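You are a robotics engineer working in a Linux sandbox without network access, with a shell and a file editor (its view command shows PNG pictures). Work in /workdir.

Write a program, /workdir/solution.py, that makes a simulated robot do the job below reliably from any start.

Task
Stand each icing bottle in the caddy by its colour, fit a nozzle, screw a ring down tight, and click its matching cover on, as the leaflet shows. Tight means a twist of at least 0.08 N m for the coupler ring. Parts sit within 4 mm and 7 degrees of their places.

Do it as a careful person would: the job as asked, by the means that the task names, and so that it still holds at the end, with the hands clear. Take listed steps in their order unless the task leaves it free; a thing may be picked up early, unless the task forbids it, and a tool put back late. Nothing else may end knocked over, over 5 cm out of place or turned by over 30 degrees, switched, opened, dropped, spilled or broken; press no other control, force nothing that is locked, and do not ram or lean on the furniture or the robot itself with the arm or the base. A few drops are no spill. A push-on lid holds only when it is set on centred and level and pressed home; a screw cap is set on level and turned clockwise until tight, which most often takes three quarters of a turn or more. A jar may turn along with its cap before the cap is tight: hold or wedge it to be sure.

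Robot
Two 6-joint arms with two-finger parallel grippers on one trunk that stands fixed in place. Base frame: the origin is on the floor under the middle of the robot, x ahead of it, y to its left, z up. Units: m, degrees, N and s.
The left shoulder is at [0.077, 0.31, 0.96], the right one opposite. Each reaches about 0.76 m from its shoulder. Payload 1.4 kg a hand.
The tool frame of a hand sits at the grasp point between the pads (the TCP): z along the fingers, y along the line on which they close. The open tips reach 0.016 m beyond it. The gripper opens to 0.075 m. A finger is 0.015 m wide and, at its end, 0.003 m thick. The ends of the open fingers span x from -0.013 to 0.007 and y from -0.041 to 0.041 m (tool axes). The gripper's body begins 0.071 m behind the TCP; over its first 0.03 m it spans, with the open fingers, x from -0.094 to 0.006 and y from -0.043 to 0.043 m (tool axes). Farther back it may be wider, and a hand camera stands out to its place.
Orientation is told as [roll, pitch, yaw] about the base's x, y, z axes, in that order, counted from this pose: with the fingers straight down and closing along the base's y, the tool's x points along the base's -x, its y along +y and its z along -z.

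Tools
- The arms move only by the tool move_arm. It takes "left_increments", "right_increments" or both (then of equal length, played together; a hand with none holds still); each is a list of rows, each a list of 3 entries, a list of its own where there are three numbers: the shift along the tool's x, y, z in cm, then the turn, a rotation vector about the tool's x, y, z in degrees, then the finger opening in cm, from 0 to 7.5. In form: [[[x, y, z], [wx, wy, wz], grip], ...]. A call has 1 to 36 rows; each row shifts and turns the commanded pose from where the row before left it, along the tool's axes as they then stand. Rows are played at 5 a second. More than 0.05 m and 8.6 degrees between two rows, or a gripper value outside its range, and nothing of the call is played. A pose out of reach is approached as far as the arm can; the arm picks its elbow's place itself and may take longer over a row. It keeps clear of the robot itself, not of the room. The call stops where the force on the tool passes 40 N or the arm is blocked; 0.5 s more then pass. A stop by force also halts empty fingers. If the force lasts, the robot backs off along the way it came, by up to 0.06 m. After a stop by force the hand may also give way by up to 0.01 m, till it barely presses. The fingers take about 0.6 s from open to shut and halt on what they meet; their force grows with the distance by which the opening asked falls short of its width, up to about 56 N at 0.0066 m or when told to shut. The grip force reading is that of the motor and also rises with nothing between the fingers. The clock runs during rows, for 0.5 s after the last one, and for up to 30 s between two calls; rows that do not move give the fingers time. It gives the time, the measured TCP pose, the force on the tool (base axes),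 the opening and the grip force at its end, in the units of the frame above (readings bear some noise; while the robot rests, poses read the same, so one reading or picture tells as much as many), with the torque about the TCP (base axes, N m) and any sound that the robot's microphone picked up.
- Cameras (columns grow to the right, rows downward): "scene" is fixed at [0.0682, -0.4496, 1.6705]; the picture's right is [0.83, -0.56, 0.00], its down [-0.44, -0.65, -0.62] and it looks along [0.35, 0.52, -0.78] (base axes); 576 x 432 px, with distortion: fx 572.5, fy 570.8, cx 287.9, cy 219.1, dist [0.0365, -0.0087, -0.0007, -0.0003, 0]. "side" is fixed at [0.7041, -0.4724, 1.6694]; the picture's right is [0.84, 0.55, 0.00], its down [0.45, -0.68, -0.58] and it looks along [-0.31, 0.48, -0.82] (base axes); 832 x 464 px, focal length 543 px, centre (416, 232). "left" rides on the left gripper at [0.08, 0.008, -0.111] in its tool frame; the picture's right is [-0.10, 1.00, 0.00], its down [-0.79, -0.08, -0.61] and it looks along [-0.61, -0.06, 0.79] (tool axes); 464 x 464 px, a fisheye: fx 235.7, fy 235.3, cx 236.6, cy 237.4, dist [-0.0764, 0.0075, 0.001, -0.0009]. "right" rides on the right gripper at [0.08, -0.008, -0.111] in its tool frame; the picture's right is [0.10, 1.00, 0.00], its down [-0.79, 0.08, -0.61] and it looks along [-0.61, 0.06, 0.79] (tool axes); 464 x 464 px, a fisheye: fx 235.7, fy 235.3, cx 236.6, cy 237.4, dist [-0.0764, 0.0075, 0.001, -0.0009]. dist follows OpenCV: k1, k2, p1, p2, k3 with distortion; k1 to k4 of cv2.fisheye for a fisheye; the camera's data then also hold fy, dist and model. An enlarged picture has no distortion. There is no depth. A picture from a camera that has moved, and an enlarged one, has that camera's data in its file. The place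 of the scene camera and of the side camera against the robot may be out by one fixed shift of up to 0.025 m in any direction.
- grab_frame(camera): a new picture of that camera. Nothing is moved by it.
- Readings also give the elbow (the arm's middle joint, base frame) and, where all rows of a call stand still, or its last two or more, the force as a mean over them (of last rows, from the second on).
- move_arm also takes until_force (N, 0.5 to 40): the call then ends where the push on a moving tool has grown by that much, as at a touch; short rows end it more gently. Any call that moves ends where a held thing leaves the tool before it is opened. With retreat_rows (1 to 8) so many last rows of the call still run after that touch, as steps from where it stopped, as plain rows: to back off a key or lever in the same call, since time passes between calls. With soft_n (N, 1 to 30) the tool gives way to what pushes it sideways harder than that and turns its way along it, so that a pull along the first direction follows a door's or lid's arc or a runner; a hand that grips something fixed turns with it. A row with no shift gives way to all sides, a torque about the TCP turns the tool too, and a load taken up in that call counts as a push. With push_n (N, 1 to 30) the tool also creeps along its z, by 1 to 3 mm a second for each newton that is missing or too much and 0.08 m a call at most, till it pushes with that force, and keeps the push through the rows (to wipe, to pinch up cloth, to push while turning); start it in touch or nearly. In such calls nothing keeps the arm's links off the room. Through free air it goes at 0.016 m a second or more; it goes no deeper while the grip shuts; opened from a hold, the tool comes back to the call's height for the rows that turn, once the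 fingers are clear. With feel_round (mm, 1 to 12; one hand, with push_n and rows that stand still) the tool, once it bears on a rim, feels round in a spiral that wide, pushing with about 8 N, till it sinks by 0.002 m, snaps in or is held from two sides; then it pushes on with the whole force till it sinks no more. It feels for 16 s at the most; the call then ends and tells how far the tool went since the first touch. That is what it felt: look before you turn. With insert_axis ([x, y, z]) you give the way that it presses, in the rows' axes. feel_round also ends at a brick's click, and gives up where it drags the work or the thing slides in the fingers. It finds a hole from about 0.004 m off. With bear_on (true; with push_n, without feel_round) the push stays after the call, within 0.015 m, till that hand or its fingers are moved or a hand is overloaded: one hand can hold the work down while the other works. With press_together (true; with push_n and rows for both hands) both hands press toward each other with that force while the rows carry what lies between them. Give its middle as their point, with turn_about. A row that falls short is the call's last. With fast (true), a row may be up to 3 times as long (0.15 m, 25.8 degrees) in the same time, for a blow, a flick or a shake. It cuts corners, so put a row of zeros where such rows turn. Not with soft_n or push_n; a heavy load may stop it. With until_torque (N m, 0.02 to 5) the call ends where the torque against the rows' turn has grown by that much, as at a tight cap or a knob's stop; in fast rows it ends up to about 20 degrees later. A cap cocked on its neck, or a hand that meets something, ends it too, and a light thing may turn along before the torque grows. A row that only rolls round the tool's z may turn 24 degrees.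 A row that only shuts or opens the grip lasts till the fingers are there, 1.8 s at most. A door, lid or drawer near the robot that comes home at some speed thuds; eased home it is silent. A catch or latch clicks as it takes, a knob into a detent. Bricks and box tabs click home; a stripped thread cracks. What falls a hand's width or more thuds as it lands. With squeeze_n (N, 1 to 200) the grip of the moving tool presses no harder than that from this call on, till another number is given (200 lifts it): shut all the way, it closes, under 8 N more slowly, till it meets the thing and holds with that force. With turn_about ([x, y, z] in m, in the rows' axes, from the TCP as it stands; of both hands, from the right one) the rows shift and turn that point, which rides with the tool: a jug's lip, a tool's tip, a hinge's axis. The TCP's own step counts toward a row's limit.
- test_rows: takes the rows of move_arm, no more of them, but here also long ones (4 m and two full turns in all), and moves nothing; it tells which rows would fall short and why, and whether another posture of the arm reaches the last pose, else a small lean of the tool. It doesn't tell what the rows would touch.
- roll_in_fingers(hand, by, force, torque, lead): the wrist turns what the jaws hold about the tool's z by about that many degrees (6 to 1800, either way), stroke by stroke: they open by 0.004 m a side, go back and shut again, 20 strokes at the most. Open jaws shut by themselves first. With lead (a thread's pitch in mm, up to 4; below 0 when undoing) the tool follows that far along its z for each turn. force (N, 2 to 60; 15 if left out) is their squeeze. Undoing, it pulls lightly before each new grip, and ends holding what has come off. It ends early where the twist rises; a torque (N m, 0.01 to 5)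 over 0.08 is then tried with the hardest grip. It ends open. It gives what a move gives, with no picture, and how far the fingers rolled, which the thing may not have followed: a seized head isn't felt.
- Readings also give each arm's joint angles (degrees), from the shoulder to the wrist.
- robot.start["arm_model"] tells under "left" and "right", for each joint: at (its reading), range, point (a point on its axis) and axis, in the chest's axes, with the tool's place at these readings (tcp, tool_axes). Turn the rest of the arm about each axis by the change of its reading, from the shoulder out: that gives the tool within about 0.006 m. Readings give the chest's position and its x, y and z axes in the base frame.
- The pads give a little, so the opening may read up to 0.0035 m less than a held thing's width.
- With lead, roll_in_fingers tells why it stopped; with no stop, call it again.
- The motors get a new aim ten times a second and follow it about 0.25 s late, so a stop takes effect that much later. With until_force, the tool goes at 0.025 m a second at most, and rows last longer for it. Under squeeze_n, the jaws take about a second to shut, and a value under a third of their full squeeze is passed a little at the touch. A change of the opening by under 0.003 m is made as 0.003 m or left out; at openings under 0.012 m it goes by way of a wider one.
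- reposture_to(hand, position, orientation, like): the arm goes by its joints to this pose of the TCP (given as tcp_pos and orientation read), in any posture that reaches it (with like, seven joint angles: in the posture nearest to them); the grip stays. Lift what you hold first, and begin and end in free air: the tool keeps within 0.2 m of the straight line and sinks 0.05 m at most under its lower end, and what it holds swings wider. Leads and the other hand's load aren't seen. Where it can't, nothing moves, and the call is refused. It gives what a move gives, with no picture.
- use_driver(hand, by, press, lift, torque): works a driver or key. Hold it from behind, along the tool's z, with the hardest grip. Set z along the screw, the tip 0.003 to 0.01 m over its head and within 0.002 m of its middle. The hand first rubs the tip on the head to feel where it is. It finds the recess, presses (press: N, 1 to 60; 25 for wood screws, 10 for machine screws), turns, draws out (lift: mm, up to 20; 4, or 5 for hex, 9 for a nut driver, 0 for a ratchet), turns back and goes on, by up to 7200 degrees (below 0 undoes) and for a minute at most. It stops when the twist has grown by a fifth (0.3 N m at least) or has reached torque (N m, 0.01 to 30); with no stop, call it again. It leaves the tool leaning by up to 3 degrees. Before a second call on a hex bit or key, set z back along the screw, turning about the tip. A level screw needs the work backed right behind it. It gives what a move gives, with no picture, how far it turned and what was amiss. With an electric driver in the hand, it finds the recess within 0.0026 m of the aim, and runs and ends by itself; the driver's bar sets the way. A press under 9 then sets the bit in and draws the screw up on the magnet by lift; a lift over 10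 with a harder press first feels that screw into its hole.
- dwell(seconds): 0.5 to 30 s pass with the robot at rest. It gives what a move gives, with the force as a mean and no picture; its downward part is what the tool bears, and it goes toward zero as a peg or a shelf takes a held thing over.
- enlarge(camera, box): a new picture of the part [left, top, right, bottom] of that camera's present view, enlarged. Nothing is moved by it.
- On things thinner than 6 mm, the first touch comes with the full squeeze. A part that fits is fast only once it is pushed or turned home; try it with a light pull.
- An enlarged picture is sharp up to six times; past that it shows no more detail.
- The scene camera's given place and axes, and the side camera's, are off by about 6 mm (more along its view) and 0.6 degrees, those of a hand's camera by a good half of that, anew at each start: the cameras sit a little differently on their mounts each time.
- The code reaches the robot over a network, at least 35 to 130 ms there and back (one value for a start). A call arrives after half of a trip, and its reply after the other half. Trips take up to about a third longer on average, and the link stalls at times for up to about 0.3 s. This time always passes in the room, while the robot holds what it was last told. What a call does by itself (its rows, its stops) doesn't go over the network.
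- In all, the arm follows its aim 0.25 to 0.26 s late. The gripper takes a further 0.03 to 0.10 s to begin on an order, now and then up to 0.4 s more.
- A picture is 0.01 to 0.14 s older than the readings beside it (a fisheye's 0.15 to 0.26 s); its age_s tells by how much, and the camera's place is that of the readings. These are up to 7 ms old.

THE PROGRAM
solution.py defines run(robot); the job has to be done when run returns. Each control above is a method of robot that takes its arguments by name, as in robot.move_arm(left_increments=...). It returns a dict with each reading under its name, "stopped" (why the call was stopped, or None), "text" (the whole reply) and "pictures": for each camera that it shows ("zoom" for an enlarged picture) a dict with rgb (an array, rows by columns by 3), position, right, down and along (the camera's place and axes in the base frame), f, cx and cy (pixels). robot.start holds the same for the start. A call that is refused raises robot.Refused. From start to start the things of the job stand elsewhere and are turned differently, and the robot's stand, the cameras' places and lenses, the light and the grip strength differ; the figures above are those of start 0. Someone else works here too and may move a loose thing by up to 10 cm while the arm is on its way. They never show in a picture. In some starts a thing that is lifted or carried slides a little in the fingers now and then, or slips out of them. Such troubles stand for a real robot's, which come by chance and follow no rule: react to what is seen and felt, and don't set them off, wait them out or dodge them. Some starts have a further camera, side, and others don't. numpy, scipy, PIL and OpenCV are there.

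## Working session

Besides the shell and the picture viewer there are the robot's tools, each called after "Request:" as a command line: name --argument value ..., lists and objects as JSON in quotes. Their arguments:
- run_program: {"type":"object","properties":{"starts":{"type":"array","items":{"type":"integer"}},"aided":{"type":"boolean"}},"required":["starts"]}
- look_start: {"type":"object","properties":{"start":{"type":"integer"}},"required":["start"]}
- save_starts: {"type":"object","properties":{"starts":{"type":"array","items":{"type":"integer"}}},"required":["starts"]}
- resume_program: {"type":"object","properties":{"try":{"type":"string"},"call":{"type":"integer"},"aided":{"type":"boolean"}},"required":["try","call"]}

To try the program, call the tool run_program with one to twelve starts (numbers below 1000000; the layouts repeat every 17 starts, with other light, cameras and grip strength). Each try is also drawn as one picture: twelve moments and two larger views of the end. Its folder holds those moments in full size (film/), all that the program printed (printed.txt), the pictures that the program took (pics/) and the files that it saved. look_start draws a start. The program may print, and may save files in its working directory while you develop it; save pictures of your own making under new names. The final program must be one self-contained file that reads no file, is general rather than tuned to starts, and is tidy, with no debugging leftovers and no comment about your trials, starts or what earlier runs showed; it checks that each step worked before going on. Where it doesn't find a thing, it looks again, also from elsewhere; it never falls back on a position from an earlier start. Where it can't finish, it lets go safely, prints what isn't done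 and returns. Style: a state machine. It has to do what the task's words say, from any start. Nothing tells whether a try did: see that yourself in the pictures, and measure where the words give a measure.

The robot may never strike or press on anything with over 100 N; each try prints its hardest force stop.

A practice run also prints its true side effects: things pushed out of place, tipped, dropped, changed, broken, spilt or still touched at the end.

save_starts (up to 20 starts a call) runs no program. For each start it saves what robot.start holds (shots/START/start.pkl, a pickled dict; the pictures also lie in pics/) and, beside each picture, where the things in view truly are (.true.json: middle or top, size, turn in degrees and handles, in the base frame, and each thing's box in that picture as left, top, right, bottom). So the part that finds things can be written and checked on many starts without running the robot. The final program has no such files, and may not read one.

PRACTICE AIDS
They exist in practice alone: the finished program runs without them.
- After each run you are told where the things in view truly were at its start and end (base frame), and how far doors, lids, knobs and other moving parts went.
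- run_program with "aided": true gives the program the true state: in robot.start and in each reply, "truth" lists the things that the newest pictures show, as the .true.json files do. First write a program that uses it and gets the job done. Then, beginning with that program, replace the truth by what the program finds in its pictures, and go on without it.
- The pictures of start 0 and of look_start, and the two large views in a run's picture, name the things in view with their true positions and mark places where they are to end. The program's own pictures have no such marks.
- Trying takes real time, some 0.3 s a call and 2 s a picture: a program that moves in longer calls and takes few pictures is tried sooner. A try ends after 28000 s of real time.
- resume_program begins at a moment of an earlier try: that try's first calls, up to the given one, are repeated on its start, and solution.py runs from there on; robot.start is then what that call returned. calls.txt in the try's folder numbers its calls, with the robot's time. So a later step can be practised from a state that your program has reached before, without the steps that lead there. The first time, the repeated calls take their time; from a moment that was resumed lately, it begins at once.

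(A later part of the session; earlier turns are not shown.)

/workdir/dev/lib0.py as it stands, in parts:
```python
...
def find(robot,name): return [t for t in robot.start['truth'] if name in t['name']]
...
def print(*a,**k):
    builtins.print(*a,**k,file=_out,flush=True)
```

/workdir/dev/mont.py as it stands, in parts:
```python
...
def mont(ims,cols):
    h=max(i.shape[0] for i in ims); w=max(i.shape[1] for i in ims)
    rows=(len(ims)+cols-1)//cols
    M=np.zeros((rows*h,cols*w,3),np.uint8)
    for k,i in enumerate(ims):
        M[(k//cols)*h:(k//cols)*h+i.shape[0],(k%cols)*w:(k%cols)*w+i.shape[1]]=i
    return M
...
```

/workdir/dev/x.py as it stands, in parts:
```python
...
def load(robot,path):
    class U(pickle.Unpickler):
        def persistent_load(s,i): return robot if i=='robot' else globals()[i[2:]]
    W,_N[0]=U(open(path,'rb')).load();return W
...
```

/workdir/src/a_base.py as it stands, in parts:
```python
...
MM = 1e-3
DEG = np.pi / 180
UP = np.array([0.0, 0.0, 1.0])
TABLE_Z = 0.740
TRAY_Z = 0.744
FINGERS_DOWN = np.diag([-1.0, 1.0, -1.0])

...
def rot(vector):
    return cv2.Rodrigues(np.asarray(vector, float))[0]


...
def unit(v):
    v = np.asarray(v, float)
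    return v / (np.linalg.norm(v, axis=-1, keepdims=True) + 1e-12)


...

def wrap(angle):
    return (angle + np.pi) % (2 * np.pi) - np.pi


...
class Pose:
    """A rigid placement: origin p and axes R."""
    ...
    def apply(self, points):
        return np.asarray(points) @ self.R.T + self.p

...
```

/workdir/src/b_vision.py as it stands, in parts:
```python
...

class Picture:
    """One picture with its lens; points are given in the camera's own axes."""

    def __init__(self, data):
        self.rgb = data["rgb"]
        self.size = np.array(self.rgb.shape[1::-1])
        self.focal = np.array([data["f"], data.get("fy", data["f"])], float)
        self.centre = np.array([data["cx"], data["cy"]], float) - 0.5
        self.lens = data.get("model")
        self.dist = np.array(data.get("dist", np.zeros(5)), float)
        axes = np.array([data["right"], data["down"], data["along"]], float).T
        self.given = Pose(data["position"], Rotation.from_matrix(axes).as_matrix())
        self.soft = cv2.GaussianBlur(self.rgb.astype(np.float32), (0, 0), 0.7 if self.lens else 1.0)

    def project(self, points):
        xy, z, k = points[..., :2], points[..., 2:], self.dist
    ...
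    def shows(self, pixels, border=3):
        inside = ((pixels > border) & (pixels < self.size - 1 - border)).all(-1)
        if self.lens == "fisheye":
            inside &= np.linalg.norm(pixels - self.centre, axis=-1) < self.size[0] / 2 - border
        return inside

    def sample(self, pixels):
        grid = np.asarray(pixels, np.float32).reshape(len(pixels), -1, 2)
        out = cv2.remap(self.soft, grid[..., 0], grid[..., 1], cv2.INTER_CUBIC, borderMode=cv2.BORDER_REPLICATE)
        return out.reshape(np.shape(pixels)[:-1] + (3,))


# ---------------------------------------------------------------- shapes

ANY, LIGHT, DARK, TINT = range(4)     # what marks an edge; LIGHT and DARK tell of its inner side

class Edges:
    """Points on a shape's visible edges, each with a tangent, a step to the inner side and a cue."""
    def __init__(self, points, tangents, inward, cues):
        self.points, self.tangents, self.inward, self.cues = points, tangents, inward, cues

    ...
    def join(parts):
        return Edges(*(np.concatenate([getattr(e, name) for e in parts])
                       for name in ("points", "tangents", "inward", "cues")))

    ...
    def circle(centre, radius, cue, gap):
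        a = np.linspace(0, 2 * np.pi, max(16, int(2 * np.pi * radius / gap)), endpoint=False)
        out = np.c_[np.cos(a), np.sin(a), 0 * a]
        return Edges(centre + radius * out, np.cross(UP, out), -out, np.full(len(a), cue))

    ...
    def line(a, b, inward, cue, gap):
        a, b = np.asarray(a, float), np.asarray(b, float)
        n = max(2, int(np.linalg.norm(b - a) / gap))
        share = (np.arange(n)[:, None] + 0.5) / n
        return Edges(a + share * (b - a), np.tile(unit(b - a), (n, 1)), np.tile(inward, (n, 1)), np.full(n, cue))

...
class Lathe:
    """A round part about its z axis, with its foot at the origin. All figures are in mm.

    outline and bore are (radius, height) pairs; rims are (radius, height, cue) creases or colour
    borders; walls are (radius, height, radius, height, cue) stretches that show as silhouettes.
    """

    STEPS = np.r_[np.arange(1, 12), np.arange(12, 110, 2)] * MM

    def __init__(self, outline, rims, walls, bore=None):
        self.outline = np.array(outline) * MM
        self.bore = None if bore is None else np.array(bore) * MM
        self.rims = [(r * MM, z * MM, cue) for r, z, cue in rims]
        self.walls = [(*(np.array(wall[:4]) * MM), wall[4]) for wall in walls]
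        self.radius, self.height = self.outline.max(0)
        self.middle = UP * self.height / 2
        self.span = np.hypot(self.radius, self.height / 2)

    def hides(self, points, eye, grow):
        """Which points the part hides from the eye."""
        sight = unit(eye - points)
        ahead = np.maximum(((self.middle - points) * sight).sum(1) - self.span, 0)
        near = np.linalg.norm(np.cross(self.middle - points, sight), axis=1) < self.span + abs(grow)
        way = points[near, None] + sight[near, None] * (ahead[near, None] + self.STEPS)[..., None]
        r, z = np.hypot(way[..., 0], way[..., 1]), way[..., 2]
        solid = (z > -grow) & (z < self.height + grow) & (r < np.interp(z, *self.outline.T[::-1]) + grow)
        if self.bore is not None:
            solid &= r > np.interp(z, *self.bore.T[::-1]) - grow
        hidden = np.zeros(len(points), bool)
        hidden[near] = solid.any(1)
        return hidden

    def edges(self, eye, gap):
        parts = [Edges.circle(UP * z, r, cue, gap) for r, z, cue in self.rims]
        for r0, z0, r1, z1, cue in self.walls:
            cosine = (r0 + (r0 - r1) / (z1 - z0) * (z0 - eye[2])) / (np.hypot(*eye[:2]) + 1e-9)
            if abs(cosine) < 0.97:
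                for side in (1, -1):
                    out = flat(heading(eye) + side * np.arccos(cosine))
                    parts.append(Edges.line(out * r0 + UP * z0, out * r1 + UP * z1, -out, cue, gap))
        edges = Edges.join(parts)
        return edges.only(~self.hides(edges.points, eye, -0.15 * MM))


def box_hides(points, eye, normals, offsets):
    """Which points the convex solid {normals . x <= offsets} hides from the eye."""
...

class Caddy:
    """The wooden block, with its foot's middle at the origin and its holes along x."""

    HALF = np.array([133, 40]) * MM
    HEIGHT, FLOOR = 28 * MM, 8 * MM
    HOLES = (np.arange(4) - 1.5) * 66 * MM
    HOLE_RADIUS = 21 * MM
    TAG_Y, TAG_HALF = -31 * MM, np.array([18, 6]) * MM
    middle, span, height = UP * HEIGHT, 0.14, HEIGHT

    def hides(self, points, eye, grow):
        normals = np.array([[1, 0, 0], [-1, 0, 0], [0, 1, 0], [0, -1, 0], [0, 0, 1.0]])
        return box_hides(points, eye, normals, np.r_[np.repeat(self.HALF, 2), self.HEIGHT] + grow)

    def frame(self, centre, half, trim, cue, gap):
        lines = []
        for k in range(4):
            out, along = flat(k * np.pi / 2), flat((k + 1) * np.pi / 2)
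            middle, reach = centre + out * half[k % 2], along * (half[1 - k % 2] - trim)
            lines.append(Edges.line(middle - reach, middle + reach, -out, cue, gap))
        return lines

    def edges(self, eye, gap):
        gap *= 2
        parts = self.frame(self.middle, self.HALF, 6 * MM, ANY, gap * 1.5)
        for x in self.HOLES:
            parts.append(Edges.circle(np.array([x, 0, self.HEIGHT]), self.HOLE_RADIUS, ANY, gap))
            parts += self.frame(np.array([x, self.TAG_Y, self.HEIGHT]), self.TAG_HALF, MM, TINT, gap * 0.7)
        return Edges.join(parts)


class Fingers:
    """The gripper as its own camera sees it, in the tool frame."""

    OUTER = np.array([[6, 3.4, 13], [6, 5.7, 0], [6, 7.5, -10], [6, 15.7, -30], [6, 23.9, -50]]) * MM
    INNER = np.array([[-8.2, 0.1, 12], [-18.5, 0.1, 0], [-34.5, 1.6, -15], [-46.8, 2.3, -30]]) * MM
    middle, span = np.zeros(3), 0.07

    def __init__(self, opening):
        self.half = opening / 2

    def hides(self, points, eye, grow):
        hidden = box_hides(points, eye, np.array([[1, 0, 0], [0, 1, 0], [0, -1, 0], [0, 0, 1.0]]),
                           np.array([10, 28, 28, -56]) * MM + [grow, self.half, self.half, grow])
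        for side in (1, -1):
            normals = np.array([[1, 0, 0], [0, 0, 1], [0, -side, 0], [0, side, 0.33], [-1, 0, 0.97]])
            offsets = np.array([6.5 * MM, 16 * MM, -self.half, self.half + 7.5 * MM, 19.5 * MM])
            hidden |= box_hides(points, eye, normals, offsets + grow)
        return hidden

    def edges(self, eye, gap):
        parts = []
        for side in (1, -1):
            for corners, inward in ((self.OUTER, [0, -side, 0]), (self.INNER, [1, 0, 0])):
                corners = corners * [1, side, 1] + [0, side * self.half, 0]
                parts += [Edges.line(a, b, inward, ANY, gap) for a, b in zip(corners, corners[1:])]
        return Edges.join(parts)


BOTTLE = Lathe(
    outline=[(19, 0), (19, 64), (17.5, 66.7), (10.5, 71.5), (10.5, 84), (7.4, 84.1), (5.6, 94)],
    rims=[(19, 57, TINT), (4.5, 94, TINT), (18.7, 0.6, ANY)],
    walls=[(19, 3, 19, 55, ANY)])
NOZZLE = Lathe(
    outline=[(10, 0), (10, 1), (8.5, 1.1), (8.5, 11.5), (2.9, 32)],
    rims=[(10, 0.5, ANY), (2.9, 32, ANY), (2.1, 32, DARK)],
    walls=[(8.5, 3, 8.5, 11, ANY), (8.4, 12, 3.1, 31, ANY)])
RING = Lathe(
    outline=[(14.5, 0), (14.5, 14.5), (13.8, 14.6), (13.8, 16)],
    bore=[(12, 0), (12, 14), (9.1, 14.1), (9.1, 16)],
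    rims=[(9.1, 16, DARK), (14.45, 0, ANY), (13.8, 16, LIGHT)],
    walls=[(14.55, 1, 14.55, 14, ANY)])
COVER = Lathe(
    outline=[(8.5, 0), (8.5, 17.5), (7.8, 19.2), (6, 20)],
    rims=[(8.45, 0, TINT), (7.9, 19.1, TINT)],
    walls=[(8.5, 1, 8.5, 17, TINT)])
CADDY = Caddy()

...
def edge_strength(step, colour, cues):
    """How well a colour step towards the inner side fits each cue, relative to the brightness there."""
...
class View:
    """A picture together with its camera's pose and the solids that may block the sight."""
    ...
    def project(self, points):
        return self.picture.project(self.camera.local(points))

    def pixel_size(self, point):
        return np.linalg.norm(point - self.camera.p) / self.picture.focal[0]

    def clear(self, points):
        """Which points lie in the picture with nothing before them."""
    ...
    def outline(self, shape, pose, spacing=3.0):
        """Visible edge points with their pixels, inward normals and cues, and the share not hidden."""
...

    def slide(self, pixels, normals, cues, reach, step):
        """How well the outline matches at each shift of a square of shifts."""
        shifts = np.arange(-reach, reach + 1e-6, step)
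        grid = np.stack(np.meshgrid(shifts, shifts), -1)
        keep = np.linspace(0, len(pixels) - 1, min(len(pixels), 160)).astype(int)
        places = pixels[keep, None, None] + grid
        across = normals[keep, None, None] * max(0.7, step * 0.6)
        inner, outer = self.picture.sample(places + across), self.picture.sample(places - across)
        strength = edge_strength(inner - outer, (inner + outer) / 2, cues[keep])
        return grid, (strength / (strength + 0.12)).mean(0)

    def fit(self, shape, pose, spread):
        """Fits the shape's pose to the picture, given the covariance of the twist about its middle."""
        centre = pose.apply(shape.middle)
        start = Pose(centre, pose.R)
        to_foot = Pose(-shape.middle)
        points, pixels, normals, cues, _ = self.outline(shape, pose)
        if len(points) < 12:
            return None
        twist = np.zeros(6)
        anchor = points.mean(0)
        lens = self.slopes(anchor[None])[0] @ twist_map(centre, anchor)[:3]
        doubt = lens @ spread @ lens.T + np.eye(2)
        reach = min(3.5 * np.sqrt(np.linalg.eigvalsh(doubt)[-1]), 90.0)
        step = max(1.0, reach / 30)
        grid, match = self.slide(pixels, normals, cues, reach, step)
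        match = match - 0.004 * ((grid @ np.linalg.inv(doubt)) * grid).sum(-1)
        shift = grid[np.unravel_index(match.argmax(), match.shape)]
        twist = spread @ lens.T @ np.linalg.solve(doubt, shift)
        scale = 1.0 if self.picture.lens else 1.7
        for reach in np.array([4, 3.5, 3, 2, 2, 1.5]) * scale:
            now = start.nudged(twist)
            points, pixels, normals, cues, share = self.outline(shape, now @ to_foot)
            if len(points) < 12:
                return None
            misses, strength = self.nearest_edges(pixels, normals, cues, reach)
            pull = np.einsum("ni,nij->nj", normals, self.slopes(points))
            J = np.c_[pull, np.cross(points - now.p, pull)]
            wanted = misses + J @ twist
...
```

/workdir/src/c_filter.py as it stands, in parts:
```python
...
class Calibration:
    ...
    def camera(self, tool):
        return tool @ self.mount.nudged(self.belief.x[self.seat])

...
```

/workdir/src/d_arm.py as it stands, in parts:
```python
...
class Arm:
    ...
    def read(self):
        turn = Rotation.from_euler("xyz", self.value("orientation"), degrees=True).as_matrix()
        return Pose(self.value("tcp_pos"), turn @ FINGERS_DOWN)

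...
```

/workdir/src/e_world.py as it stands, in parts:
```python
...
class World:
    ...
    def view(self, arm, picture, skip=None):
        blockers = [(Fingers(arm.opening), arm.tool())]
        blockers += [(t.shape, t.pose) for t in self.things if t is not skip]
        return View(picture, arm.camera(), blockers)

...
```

View /workdir/view/m.png

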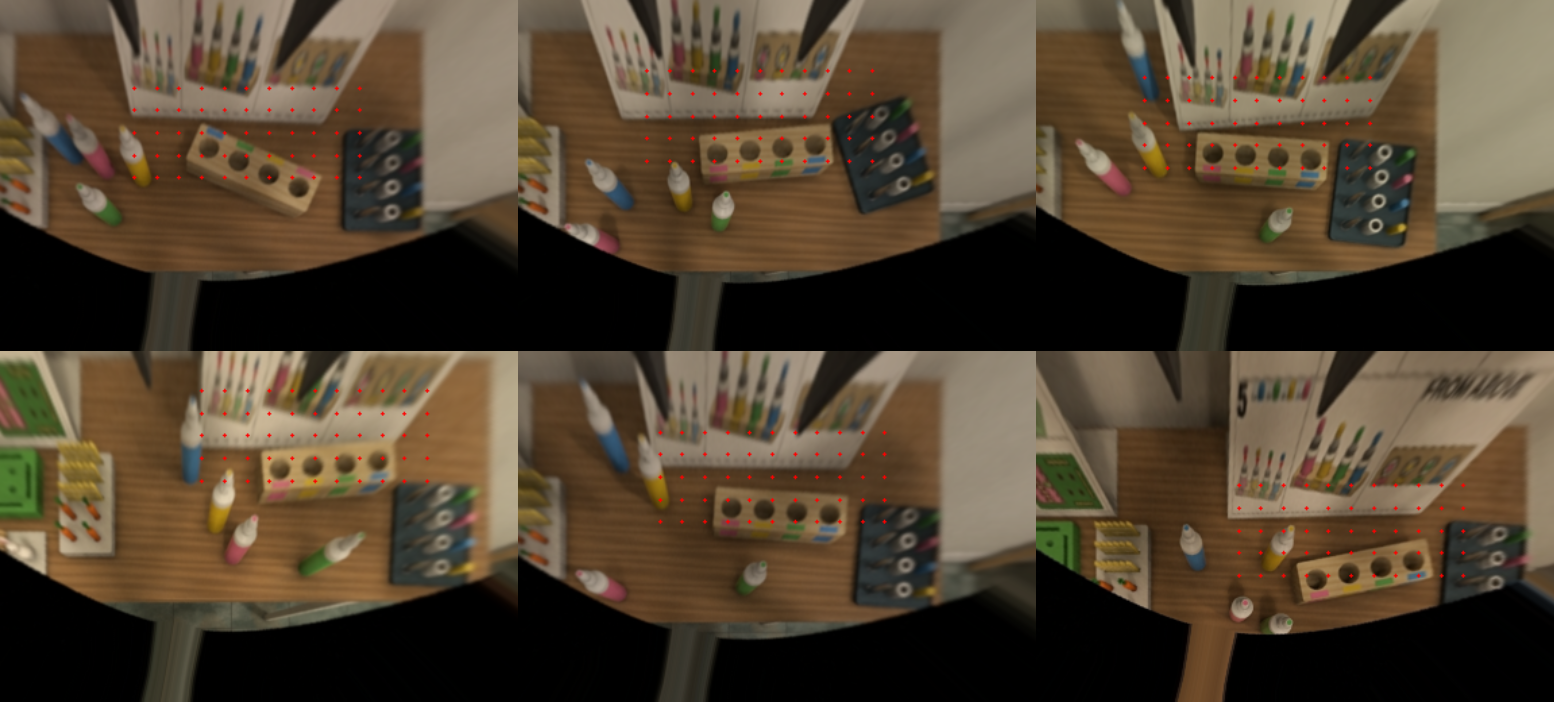

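```bash
cd /workdir; python3 - <<'E'
s=open('src/b_vision.py').read()

# colours
s=s.replace('''class Picture:
    """One picture''','''PINK, YELLOW, GREEN, BLUE, PALE, WOOD, OTHER = range(7)
COLOUR_NAMES = ("pink", "yellow", "green", "blue")


def colour_classes(rgb):
    hue, richness, level = np.moveaxis(cv2.cvtColor(rgb / 255, cv2.COLOR_RGB2HSV), -1, 0)
    return np.select([level < 0.06,
                      ((hue > 315) | (hue < 14)) & (richness > 0.28),
                      (hue > 38) & (hue < 65) & (richness > 0.62),
                      (hue >= 65) & (hue < 150) & (richness > 0.35),
                      (hue > 185) & (hue < 245) & (richness > 0.27),
                      richness < 0.35,
                      (hue >= 14) & (hue < 42)],
                     [OTHER, PINK, YELLOW, GREEN, BLUE, PALE, WOOD], OTHER)


class Picture:
    """One picture''')
s=s.replace('''(0, 0), 0.7 if self.lens else 1.0)
''','''(0, 0), 0.7 if self.lens else 1.0)
        self.classes = colour_classes(self.soft)
''')
s=s.replace('''        return out.reshape(np.shape(pixels)[:-1] + (3,))
''','''        return out.reshape(np.shape(pixels)[:-1] + (3,))

    def class_at(self, pixels):
        column, row = np.moveaxis(np.clip(np.rint(pixels), 0, self.size - 1).astype(int), -1, 0)
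        return np.where(self.shows(pixels), self.classes[row, column], OTHER)
''')
s=s.replace('''    borders; walls are (radius, height, radius, height, cue) stretches that show as silhouettes.
''','''    borders; walls are (radius, height, radius, height, cue) stretches that show as silhouettes;
    skin is the height at which its own colour shows.
''')
s=s.replace('''    def __init__(self, outline, rims, walls, bore=None):
        self.outline = np.array(outline) * MM
''','''    def __init__(self, name, outline, rims, walls, skin, bore=None):
        self.name, self.skin = name, skin * MM
        self.outline = np.array(outline) * MM
''')
s=s.replace('''    def edges(self, eye, gap):
        parts = [Edges.circle(UP * z''','''    def radius_at(self, height):
        return np.interp(height, *self.outline.T[::-1])

    def distance(self, points):
        r, z = np.hypot(points[..., 0], points[..., 1]), points[..., 2]
        heights = np.linspace(0, self.height, 25)
        out = np.maximum(r[..., None] - self.radius_at(heights), 0)
        return np.hypot(out, np.maximum(np.abs(z[..., None] - heights) - self.height / 48, 0)).min(-1)

    def skin_points(self, feet, axis, eye, aside=0.0):
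        """Where parts standing on these feet show their own colour to the eye."""
        core = feet + self.skin * axis
        across = unit(np.cross(axis, eye - core))
        return core + self.radius_at(self.skin) * (np.cos(aside) * np.cross(across, axis) + np.sin(aside) * across)

    def edges(self, eye, gap):
        parts = [Edges.circle(UP * z''')
s=s.replace("z < self.height + grow) & (r < np.interp(z, *self.outline.T[::-1]) + grow)","z < self.height + grow) & (r < self.radius_at(z) + grow)")
s=s.replace('''class Caddy:
    """The wooden block, with its foot's middle at the origin and its holes along x."""

''','''class Block:
    """A convex solid, given by its faces' outward NORMALS and their OFFSETS from the origin."""

    NORMALS = OFFSETS = None

    def hides(self, points, eye, grow):
        return box_hides(points, eye, self.NORMALS, self.OFFSETS + grow)

    def distance(self, points):
        return (points @ self.NORMALS.T - self.OFFSETS).max(-1)


class Leaflet(Block):
    """The leaflet on its stand, with the middle of its lower edge at the origin, leaning towards +x."""

    HALF, LEAN, HEIGHT = 0.215, 35 * DEG, 0.27
    NORMALS = np.array([[-np.cos(LEAN), 0, np.sin(LEAN)], [1, 0, 0], [0, 1, 0], [0, -1, 0], [0, 0, 1]])
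    OFFSETS = np.array([0, 0.2, HALF, HALF, HEIGHT])
    name, middle, span = "leaflet", np.zeros(3), HALF

    def edges(self, eye, gap):
        slope, half = np.array([np.sin(self.LEAN), 0, np.cos(self.LEAN)]), np.array([0, self.HALF, 0])
        sides = [Edges.line(k * half, k * half + 0.05 * slope, -k * unit(half), LIGHT, gap) for k in (1, -1)]
        return Edges.join(sides + [Edges.line(-half, half, slope, LIGHT, 3 * gap)])


class Caddy(Block):
    """The wooden block, with its foot's middle at the origin and its holes along x, pink to blue."""

''')
a=s.index("    middle, span, height = UP * HEIGHT, 0.14, HEIGHT");b=s.index("    def frame(self")
s=s[:a]+'''    TAGS = np.c_[HOLES, [TAG_Y] * 4, [HEIGHT] * 4]
    NORMALS = np.array([[1, 0, 0], [-1, 0, 0], [0, 1, 0], [0, -1, 0], [0, 0, 1.0]])
    OFFSETS = np.r_[np.repeat(HALF, 2), HEIGHT]
    name, middle, span = "caddy", UP * HEIGHT, 0.14

'''+s[b:]
s=s.replace('''        for x in self.HOLES:
            parts.append(Edges.circle(np.array([x, 0, self.HEIGHT]), self.HOLE_RADIUS, ANY, gap))
            parts += self.frame(np.array([x, self.TAG_Y, self.HEIGHT]), self.TAG_HALF, MM, TINT, gap * 0.7)''','''        for tag in self.TAGS:
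            parts.append(Edges.circle(tag * [1, 0, 1], self.HOLE_RADIUS, ANY, gap))
            parts += self.frame(tag, self.TAG_HALF, MM, TINT, gap * 0.7)''')
s=s.replace('    middle, span = np.zeros(3), 0.07','    name, middle, span = "fingers", np.zeros(3), 0.07')
for n,k in(('BOTTLE',30),('NOZZLE',14),('RING',9),('COVER',11)):
    s=s.replace(f'{n} = Lathe(\n',f'{n} = Lathe(\n    "{n.lower()}", skin={k},\n')
s=s.replace("CADDY = Caddy()","CADDY, LEAFLET = Caddy(), Leaflet()")
a=s.index("    def slide(self");b=s.index("    def fit(self")
s=s[:a]+'''    def contrast(self, places, normals, cues, step):
        """How well an outline matches the picture; places holds, for each edge point, a row of pixels."""
        across = normals[:, None] * max(0.7, step * 0.6)
        inner, outer = self.picture.sample(places + across), self.picture.sample(places - across)
        strength = edge_strength(inner - outer, (inner + outer) / 2, cues)
        return (self.picture.shows(places) * strength / (strength + 0.12)).mean(0)

    def match(self, shape, pose, shifts, step):
        """How well the shape matches the picture at each of these shifts from the pose."""
        points, _, normals, cues, share = self.outline(shape, pose)
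        if len(points) < 12 or share < 0.35:
            return np.zeros(len(shifts))
        keep = evenly(len(points), 60)
        return self.contrast(self.project(points[keep, None] + shifts), normals[keep], cues[keep], step)

    def hits(self, pixels, height):
        """Where the rays through these pixels meet that level, as far as that is in the work area."""
        rays = self.picture.rays(pixels[self.picture.shows(pixels)]) @ self.camera.R.T
        points = self.camera.p + rays * (height - self.camera.p[2]) / np.minimum(rays[:, 2:], -1e-3)
        return points[((points[:, :2] > WORK_AREA[0]) & (points[:, :2] < WORK_AREA[1])).all(1)]

    def class_at(self, points):
        return self.picture.class_at(self.project(points))

    def colour_of(self, shape, pose):
        """The colour class that most of the part's skin shows, or None if there is no such class."""
        points = shape.skin_points(pose.p, pose.axis, self.camera.p, np.linspace(-0.9, 0.9, 9)[:, None])
        counts = np.bincount(self.class_at(points[self.clear(points)]), minlength=OTHER + 1)
        return int(counts.argmax()) if counts.max() >= max(2, 0.6 * counts.sum()) else None

'''+s[b:]
s=s.replace('''        grid, match = self.slide(pixels, normals, cues, reach, step)
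        match = match - 0.004 * ((grid @ np.linalg.inv(doubt)) * grid).sum(-1)
        shift = grid[np.unravel_index(match.argmax(), match.shape)]
''','''        shifts, keep = mesh(*[np.arange(-reach, reach + 1e-6, step)] * 2), evenly(len(points), 160)
        match = self.contrast(pixels[keep, None] + shifts, normals[keep], cues[keep], step)
        shift = shifts[np.argmax(match - 0.004 * ((shifts @ np.linalg.inv(doubt)) * shifts).sum(1))]
''')
s=s.replace("        scale = 1.0 if self.picture.lens else 1.7\n","        scale = 1.0 if self.picture.lens else max(1.3, 0.4 * MM / self.pixel_size(centre))\n")
s+='''

# ---------------------------------------------------------------- finding things

def best_apart(found, gap, count):
    """The best of these (score, pose, middle) finds whose middles lie apart."""
    kept = []
    for score, pose, middle in sorted(found, key=lambda find: -find[0]):
        if score > 0.2 and len(kept) < count and all(np.linalg.norm(middle - m) > gap for _, m in kept):
            kept.append((pose, middle))
    return [pose for pose, _ in kept]


def sweep_part(view, shape, stances, classes):
    """Likely poses of a part that rests in one of these stances (poses over the origin)."""
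    step = 1.4 if view.picture.lens else 2.5
    pixels = mesh(*[np.arange(0, size, step) for size in view.picture.size])
    found = []
    for stance in stances:
        middle = stance.apply(shape.middle)
        feet = view.hits(pixels, middle[2]) - middle + stance.p
        feet = feet[np.isin(view.class_at(shape.skin_points(feet, stance.axis, view.camera.p)), classes)]
        tiles, tile_of = np.unique(np.rint(feet[:, :2] / 0.04) @ [1000, 1], return_inverse=True)
        for tile in range(len(tiles)):
            some = feet[tile_of == tile]
            centre = some.mean(0)
            if len(some) > 3 and view.pixel_size(centre) < shape.span / 6.5:
                scores = view.match(shape, Pose(centre, stance.R), some - centre, step)
                pose = Pose(some[scores.argmax()], stance.R)
                found.append((scores.max(), pose, pose.apply(shape.middle)))
    return best_apart(found, shape.radius, 14)


def sweep_caddy(view):
    """Likely poses of the caddy, from the colours of its tags."""
    pixels = mesh(*[np.arange(0, size, 2.0) for size in view.picture.size])
    spots = view.hits(pixels, TABLE_Z + CADDY.HEIGHT)
    classes = view.class_at(spots)
    tinted = [spots[classes == colour] for colour in range(4)]
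    tinted = [some[evenly(len(some), 1200)] for some in tinted]
    found = []
    for yaw in np.arange(0, 360, 3) * DEG:
        R = rot(yaw * UP)
        tags = CADDY.TAGS @ R.T
        feet = np.vstack([some - tag for some, tag in zip(tinted, tags)])
        feet = feet[(view.class_at(feet[:, None] + tags) == np.arange(4)).sum(1) >= 3]
        tiles, tile_of = np.unique(np.rint(feet[:, :2] / 0.06) @ [1000, 1], return_inverse=True)
        for tile in range(len(tiles)):
            centre = feet[tile_of == tile].mean(0)
            shifts = mesh(np.arange(-24, 25, 2), np.arange(-20, 21, 2), [0]) * MM @ R.T
            scores = view.match(CADDY, Pose(centre, R), shifts, 2.5)
            found.append((scores.max(), Pose(centre + shifts[scores.argmax()], R), centre + tags[0]))
    return best_apart(found, 0.02, 4)


def sweep_leaflet(view, caddy):
    """Likely poses of the leaflet, which stands behind the caddy."""
    centre = caddy.p + [0.12, 0.04, 0]
    shifts = mesh(np.arange(-90, 110, 4), np.arange(-160, 160, 4), [0]) * MM
    found = []
    for yaw in np.arange(-12, 12.1, 1.5) * DEG:
        scores = view.match(LEAFLET, Pose(centre, rot(yaw * UP)), shifts, 3)
        pose = Pose(centre + shifts[scores.argmax()], rot(yaw * UP))
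        found.append((scores.max(), pose, pose.p))
    return best_apart(found, 0.01, 2)
'''
open('src/b_vision.py','w').write(s)

s=open('src/a_base.py').read()
s=s.replace("FINGERS_DOWN = np","WORK_AREA = np.array([[0.08, -0.62], [0.84, 0.68]])\nFINGERS_DOWN = np")
s=s.replace('''def wrap(angle):''','''def mesh(*ranges):
    return np.stack(np.meshgrid(*ranges, indexing="ij"), -1).reshape(-1, len(ranges))


def evenly(count, most):
    """At most so many indices, spread evenly over count."""
    return np.linspace(0, count - 1, min(count, most)).astype(int)


def wrap(angle):''')
open('src/a_base.py','w').write(s)
E
cat > dev/o2.py <<'E'
import os,sys,glob,pickle,time
src=''.join(open(f).read() for f in sorted(glob.glob('/workdir/src/[ab]*.py')));exec(src)
sys.path.insert(0,'/workdir/dev');from mont import mont
np.set_printoptions(precision=3,suppress=True,linewidth=200)
def sg(a,u,l,s): return np.diag(np.array([a*MM,a*MM,u*MM,l*DEG,l*DEG,s*DEG])**2)
ims=[]
for s in (0,2,5,6,9,13):
    rec=pickle.load(open(f'/workdir/runs/016_start{s}/rec.pkl','rb'))
    for i in (2,3,6,8):
        c,side,r=rec[i];p=Picture(r['pictures']['zoom' if c=='enlarge' else side]);v=View(p,p.given);draw=p.rgb[...,::-1].copy();o=f'{s}:{i}'
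        def show(sh,poses,spread):
            global o
            o+=f' | {sh.name}';best=None
            for q in poses:
                f=v.fit(sh,q,spread)
                if f is None: continue
                col=v.colour_of(sh,f.pose) if isinstance(sh,Lathe) else ''
                if f.quality>.5:o+=f' {f.quality:.2f}{"pygbWwo"[col] if col not in("",None) else ""}'
                if f.quality>.68:
                    best=best or f.pose
                    for u in v.outline(sh,f.pose,2)[1]: draw[int(round(u[1])),int(round(u[0]))]={'bottle':(0,255,0),'ring':(0,0,255),'cover':(255,255,255)}.get(sh.name,(0,255,255))
            o+=f' ({time.time()-t0:.1f}s)';return best
        if p.lens:
            t0=time.time();cad=show(CADDY,sweep_caddy(v),sg(4,10,3,3))
            if cad: t0=time.time();show(LEAFLET,sweep_leaflet(v,Pose(np.r_[cad.p[:2],TABLE_Z])),sg(6,5,2,2))
        for sh,cl in((BOTTLE,range(4)),(RING,[PALE]),(COVER,range(4)),(NOZZLE,[PALE,WOOD,BLUE,OTHER])):
            if (sh is BOTTLE) and not p.lens or sh is NOZZLE and p.lens: continue
            t0=time.time();show(sh,sweep_part(v,sh,[Pose([0,0,TRAY_Z])],list(cl)),sg(2,8,2,.01))
        print(o)
        if s in(0,6,13): ims.append(cv2.resize(draw[::-1,::-1],None,fx=.85,fy=.85,interpolation=cv2.INTER_AREA))
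cv2.imwrite('/workdir/view/m.png',mont(ims,4))
E
python3 dev/o2.py
```

```text
0:2 | caddy 0.73 (0.3s) | leaflet 0.94 0.56 (0.7s) | bottle 0.72g 0.73y 0.62p 0.53w 0.53w (0.3s) | ring 0.57W 0.51W 0.55W (0.6s) | cover (0.1s)
0:3 | caddy 0.85 0.83 (0.3s) | leaflet 1.00 (0.8s) | bottle 0.83g 0.63b 0.92y 0.74p 0.60b (0.3s) | ring 0.53W 0.57W (0.3s) | cover (0.2s)
0:6 | caddy 0.57 (0.2s) | bottle 0.62 (0.2s) | ring 0.53W 0.56W 0.58W 0.51W (0.7s) | cover 0.77y 0.61p 0.67b (0.1s)
0:8 | ring 0.82W 0.84W 0.86W 0.78W 0.65W 0.69W 0.62W (0.9s) | cover 0.73y 0.71p 0.81g 0.78b (0.1s) | nozzle 0.53W 0.66W (1.3s)
2:2 | caddy 0.81 0.62 (0.6s) | leaflet 0.74 0.81 (0.6s) | bottle 0.85b 0.79g 0.97y 0.81p 0.54y 0.60W 0.54p (0.3s) | ring 0.64W 0.51W 0.52W 0.56W (0.6s) | cover 0.52 (0.2s)
2:3 | caddy 0.90 (0.3s) | leaflet 0.92 (0.7s) | bottle 0.97b 0.83g 0.96y 0.54 (0.3s) | ring 0.64W 0.61W 0.69W 0.67W 0.61W 0.56W (0.4s) | cover (0.2s)
2:6 | caddy 0.55 (0.4s) | bottle 0.70g 0.51 0.64b (0.3s) | ring 0.69W 0.67W 0.57W (0.7s) | cover 0.69y (0.2s)
2:8 | ring 0.94W 0.97W 0.96W 0.89W 0.80W (1.1s) | cover 0.73y 0.66p 0.66g 0.71b 0.51p 0.60y (0.7s) | nozzle 0.61b 0.57W 0.72W 0.66W 0.51W (1.4s)
5:2 | caddy 0.84 0.84 (0.6s) | leaflet 0.82 0.65 (0.6s) | bottle 0.75g 0.84y 0.70b 0.70p 0.52w 0.57y 0.80p (0.3s) | ring 0.64W 0.69W 0.69W (0.6s) | cover 0.52W 0.52g 0.52g 0.59y (0.2s)
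5:3 | caddy 0.92 (0.4s) | leaflet 0.95 0.81 (0.7s) | bottle 0.88p 0.90g 0.85b 0.95y 0.51p 0.65b (0.3s) | ring 0.73W 0.89W 0.70W 0.80W 0.64W 0.59W (0.4s) | cover 0.52y 0.52y 0.53y (0.2s)
5:6 | caddy (0.2s) | bottle 0.60g 0.53p 0.60p 0.62p 0.52 (0.3s) | ring 0.74W 0.67W 0.61W (0.7s) | cover 0.63y 0.62p 0.87b (0.1s)
5:8 | ring 0.70W 0.57W 0.93W 0.65W (0.6s) | cover 0.56b (0.3s) | nozzle 0.56W 0.61W 0.54W 0.67W 0.72W (1.0s)
6:2 | caddy (0.8s) | bottle 0.77p 0.53g 0.59y (0.3s) | ring 0.56W (0.7s) | cover (0.2s)
6:3 | caddy 0.70 0.71 (0.7s) | leaflet 0.58 (0.5s) | bottle 0.56b 0.86p 0.61g 0.63y (0.4s) | ring 0.52W (0.4s) | cover 0.76w 0.72w 0.55w (0.2s)
6:6 | caddy 0.62 (0.5s) | bottle 0.85g 0.75b 0.67g 0.60b 0.57g 0.53g 0.55b (0.3s) | ring 0.69W 0.69W 0.62W 0.56W 0.64W (0.7s) | cover 0.83y 0.68b (0.1s)
6:8 | ring 0.96W 0.93W 0.96W 0.82W (0.5s) | cover 0.63p 0.69g 0.58b 0.54p (0.1s) | nozzle 0.64W 0.51W 0.61W (0.8s)
9:2 | caddy 0.66 (0.2s) | bottle 0.66g 0.84p 0.62y 0.80b 0.63b (0.3s) | ring 0.55W (0.6s) | cover 0.57y (0.2s)
9:3 | caddy 0.68 0.73 (0.4s) | leaflet 0.80 0.76 (0.7s) | bottle 0.74b 0.88p 0.82g 0.63y 0.74b (0.3s) | ring 0.51W (0.4s) | cover (0.2s)
9:6 | caddy 0.75 0.78 (0.4s) | leaflet 0.65 0.65 (0.5s) | bottle 0.76g 0.55p 0.62p (0.3s) | ring 0.81W 0.89W 0.60W 0.62W 0.52 (0.8s) | cover 0.90y 0.90p 0.86g 0.93b (0.1s)
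9:8 | ring (0.0s) | cover (0.0s) | nozzle 0.55W 0.51W (0.3s)
13:2 | caddy 0.93 (0.2s) | leaflet 0.83 0.83 (0.6s) | bottle 0.89b 0.89g 0.88p 0.79y 0.62 0.54w (0.3s) | ring 0.51g (0.4s) | cover 0.62y (0.2s)
13:3 | caddy 0.97 (0.4s) | leaflet 0.95 0.82 (0.7s) | bottle 0.93b 0.83p 0.91y 0.56g 0.53y 0.52g (0.4s) | ring (0.4s) | cover 0.52y 0.61y 0.58y 0.55 0.55y (0.2s)
13:6 | caddy (0.5s) | bottle 0.51g (0.3s) | ring 0.60W 0.58W 0.60W 0.64W 0.89W 0.67W (0.6s) | cover 0.74p 0.61g 0.68b 0.71y 0.52y (0.2s)
13:8 | ring 0.96W 0.90W 0.94W 0.93W 0.53W 0.70W (0.7s) | cover 0.81p 0.68g 0.61b 0.75y 0.73y (0.1s) | nozzle 0.51W 0.64W (1.0s)
```

```bash
cd /workdir; ls -la src dev view | head -80; wc -l src/*.py dev/*.py
```

```text
dev:
total 152
drwxr-xr-x 2 agent agent  4096 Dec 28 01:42 .
drwxr-xr-x 9 agent agent  4096 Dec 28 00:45 ..
-rwxr-xr-x 1 agent agent   303 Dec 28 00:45 build.py
-rw-r--r-- 1 agent agent  1020 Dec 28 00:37 cam0.py
-rw-r--r-- 1 agent agent  1460 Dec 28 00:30 chk1.py
-rw-r--r-- 1 agent agent  2157 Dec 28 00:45 debug.py
-rw-r--r-- 1 agent agent   989 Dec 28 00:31 e1.py
-rw-r--r-- 1 agent agent  1272 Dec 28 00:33 e2.py
-rw-r--r-- 1 agent agent  1369 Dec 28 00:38 e3.py
-rw-r--r-- 1 agent agent  2821 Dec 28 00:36 edge0.py
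-rw-r--r-- 1 agent agent  1333 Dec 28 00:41 fing1.py
-rw-r--r-- 1 agent agent  2780 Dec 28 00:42 fing2.py
-rw-r--r-- 1 agent agent  3369 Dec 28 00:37 fit1.py
-rw-r--r-- 1 agent agent   535 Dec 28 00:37 fit2.py
-rw-r--r-- 1 agent agent  2289 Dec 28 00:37 fit3.py
-rw-r--r-- 1 agent agent   877 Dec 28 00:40 fit4.py
-rw-r--r-- 1 agent agent  3473 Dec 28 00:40 fit5.py
-rwxr-xr-x 1 agent agent   119 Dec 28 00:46 l.sh
-rw-r--r-- 1 agent agent  3800 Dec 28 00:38 lib0.py
-rwxr-xr-x 1 agent agent   569 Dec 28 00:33 m.py
-rw-r--r-- 1 agent agent   683 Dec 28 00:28 mont.py
-rw-r--r-- 1 agent agent  2886 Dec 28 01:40 o1.py
-rw-r--r-- 1 agent agent  1934 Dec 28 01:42 o2.py
-rw-r--r-- 1 agent agent  2136 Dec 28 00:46 p1.py
-rw-r--r-- 1 agent agent  2930 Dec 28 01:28 p2.py
-rw-r--r-- 1 agent agent   934 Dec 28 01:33 p3.py
-rw-r--r-- 1 agent agent 16807 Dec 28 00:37 poses1.pkl
-rw-r--r-- 1 agent agent  1157 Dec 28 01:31 rect.py
-rw-r--r-- 1 agent agent   825 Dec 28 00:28 summ.py
-rw-r--r-- 1 agent agent  1016 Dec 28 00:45 t1.py
-rw-r--r-- 1 agent agent  1447 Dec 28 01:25 top.py
-rw-r--r-- 1 agent agent   502 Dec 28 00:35 v1.py
-rw-r--r-- 1 agent agent  3055 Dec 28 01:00 x.py
-rw-r--r-- 1 agent agent   312 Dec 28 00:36 zpose.pkl

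src:
total 60
drwxr-xr-x 2 agent agent  4096 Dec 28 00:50 .
drwxr-xr-x 9 agent agent  4096 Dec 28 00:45 ..
-rw-r--r-- 1 agent agent  5109 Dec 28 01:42 a_base.py
-rw-r--r-- 1 agent agent 24361 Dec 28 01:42 b_vision.py
-rw-r--r-- 1 agent agent  4825 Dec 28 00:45 c_filter.py
-rw-r--r-- 1 agent agent  4906 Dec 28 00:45 d_arm.py
-rw-r--r-- 1 agent agent  2037 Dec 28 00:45 e_world.py

view:
total 13436
drwxr-xr-x 2 agent agent    4096 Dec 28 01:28 .
drwxr-xr-x 9 agent agent    4096 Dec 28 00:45 ..
-rw-r--r-- 1 agent agent 2433843 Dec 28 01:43 m.png
-rw-r--r-- 1 agent agent  237153 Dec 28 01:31 s_body.png
-rw-r--r-- 1 agent agent  218346 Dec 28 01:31 s_done.png
-rw-r--r-- 1 agent agent  300723 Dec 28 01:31 s_doneR.png
-rw-r--r-- 1 agent agent  220812 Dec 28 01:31 s_over.png
-rw-r--r-- 1 agent agent  223847 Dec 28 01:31 s_pressed.png
-rw-r--r-- 1 agent agent  220736 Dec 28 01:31 s_stack.png
-rw-r--r-- 1 agent agent  223494 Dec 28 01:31 s_z0.839.png
-rw-r--r-- 1 agent agent  224393 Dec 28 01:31 s_z0.845.png
-rw-r--r-- 1 agent agent  223113 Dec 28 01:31 s_z0.851.png
-rw-r--r-- 1 agent agent 3351746 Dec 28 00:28 scenes_a.png
-rw-r--r-- 1 agent agent 3155488 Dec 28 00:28 scenes_b.png
-rw-r--r-- 1 agent agent 2692448 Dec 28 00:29 z.png
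  161 src/a_base.py
  496 src/b_vision.py
  124 src/c_filter.py
  126 src/d_arm.py
   46 src/e_world.py
    6 dev/build.py
   19 dev/cam0.py
   29 dev/chk1.py
   35 dev/debug.py
   24 dev/e1.py
   25 dev/e2.py
   21 dev/e3.py
   47 dev/edge0.py
   21 dev/fing1.py
   44 dev/fing2.py
   55 dev/fit1.py
    9 dev/fit2.py
   36 dev/fit3.py
   15 dev/fit4.py
   50 dev/fit5.py
   75 dev/lib0.py
   12 dev/m.py
   17 dev/mont.py
   46 dev/o1.py
   31 dev/o2.py
   37 dev/p1.py
   42 dev/p2.py
   17 dev/p3.py
   19 dev/rect.py
   16 dev/summ.py
   21 dev/t1.py
   27 dev/top.py
   11 dev/v1.py
   58 dev/x.py
 1818 total
```

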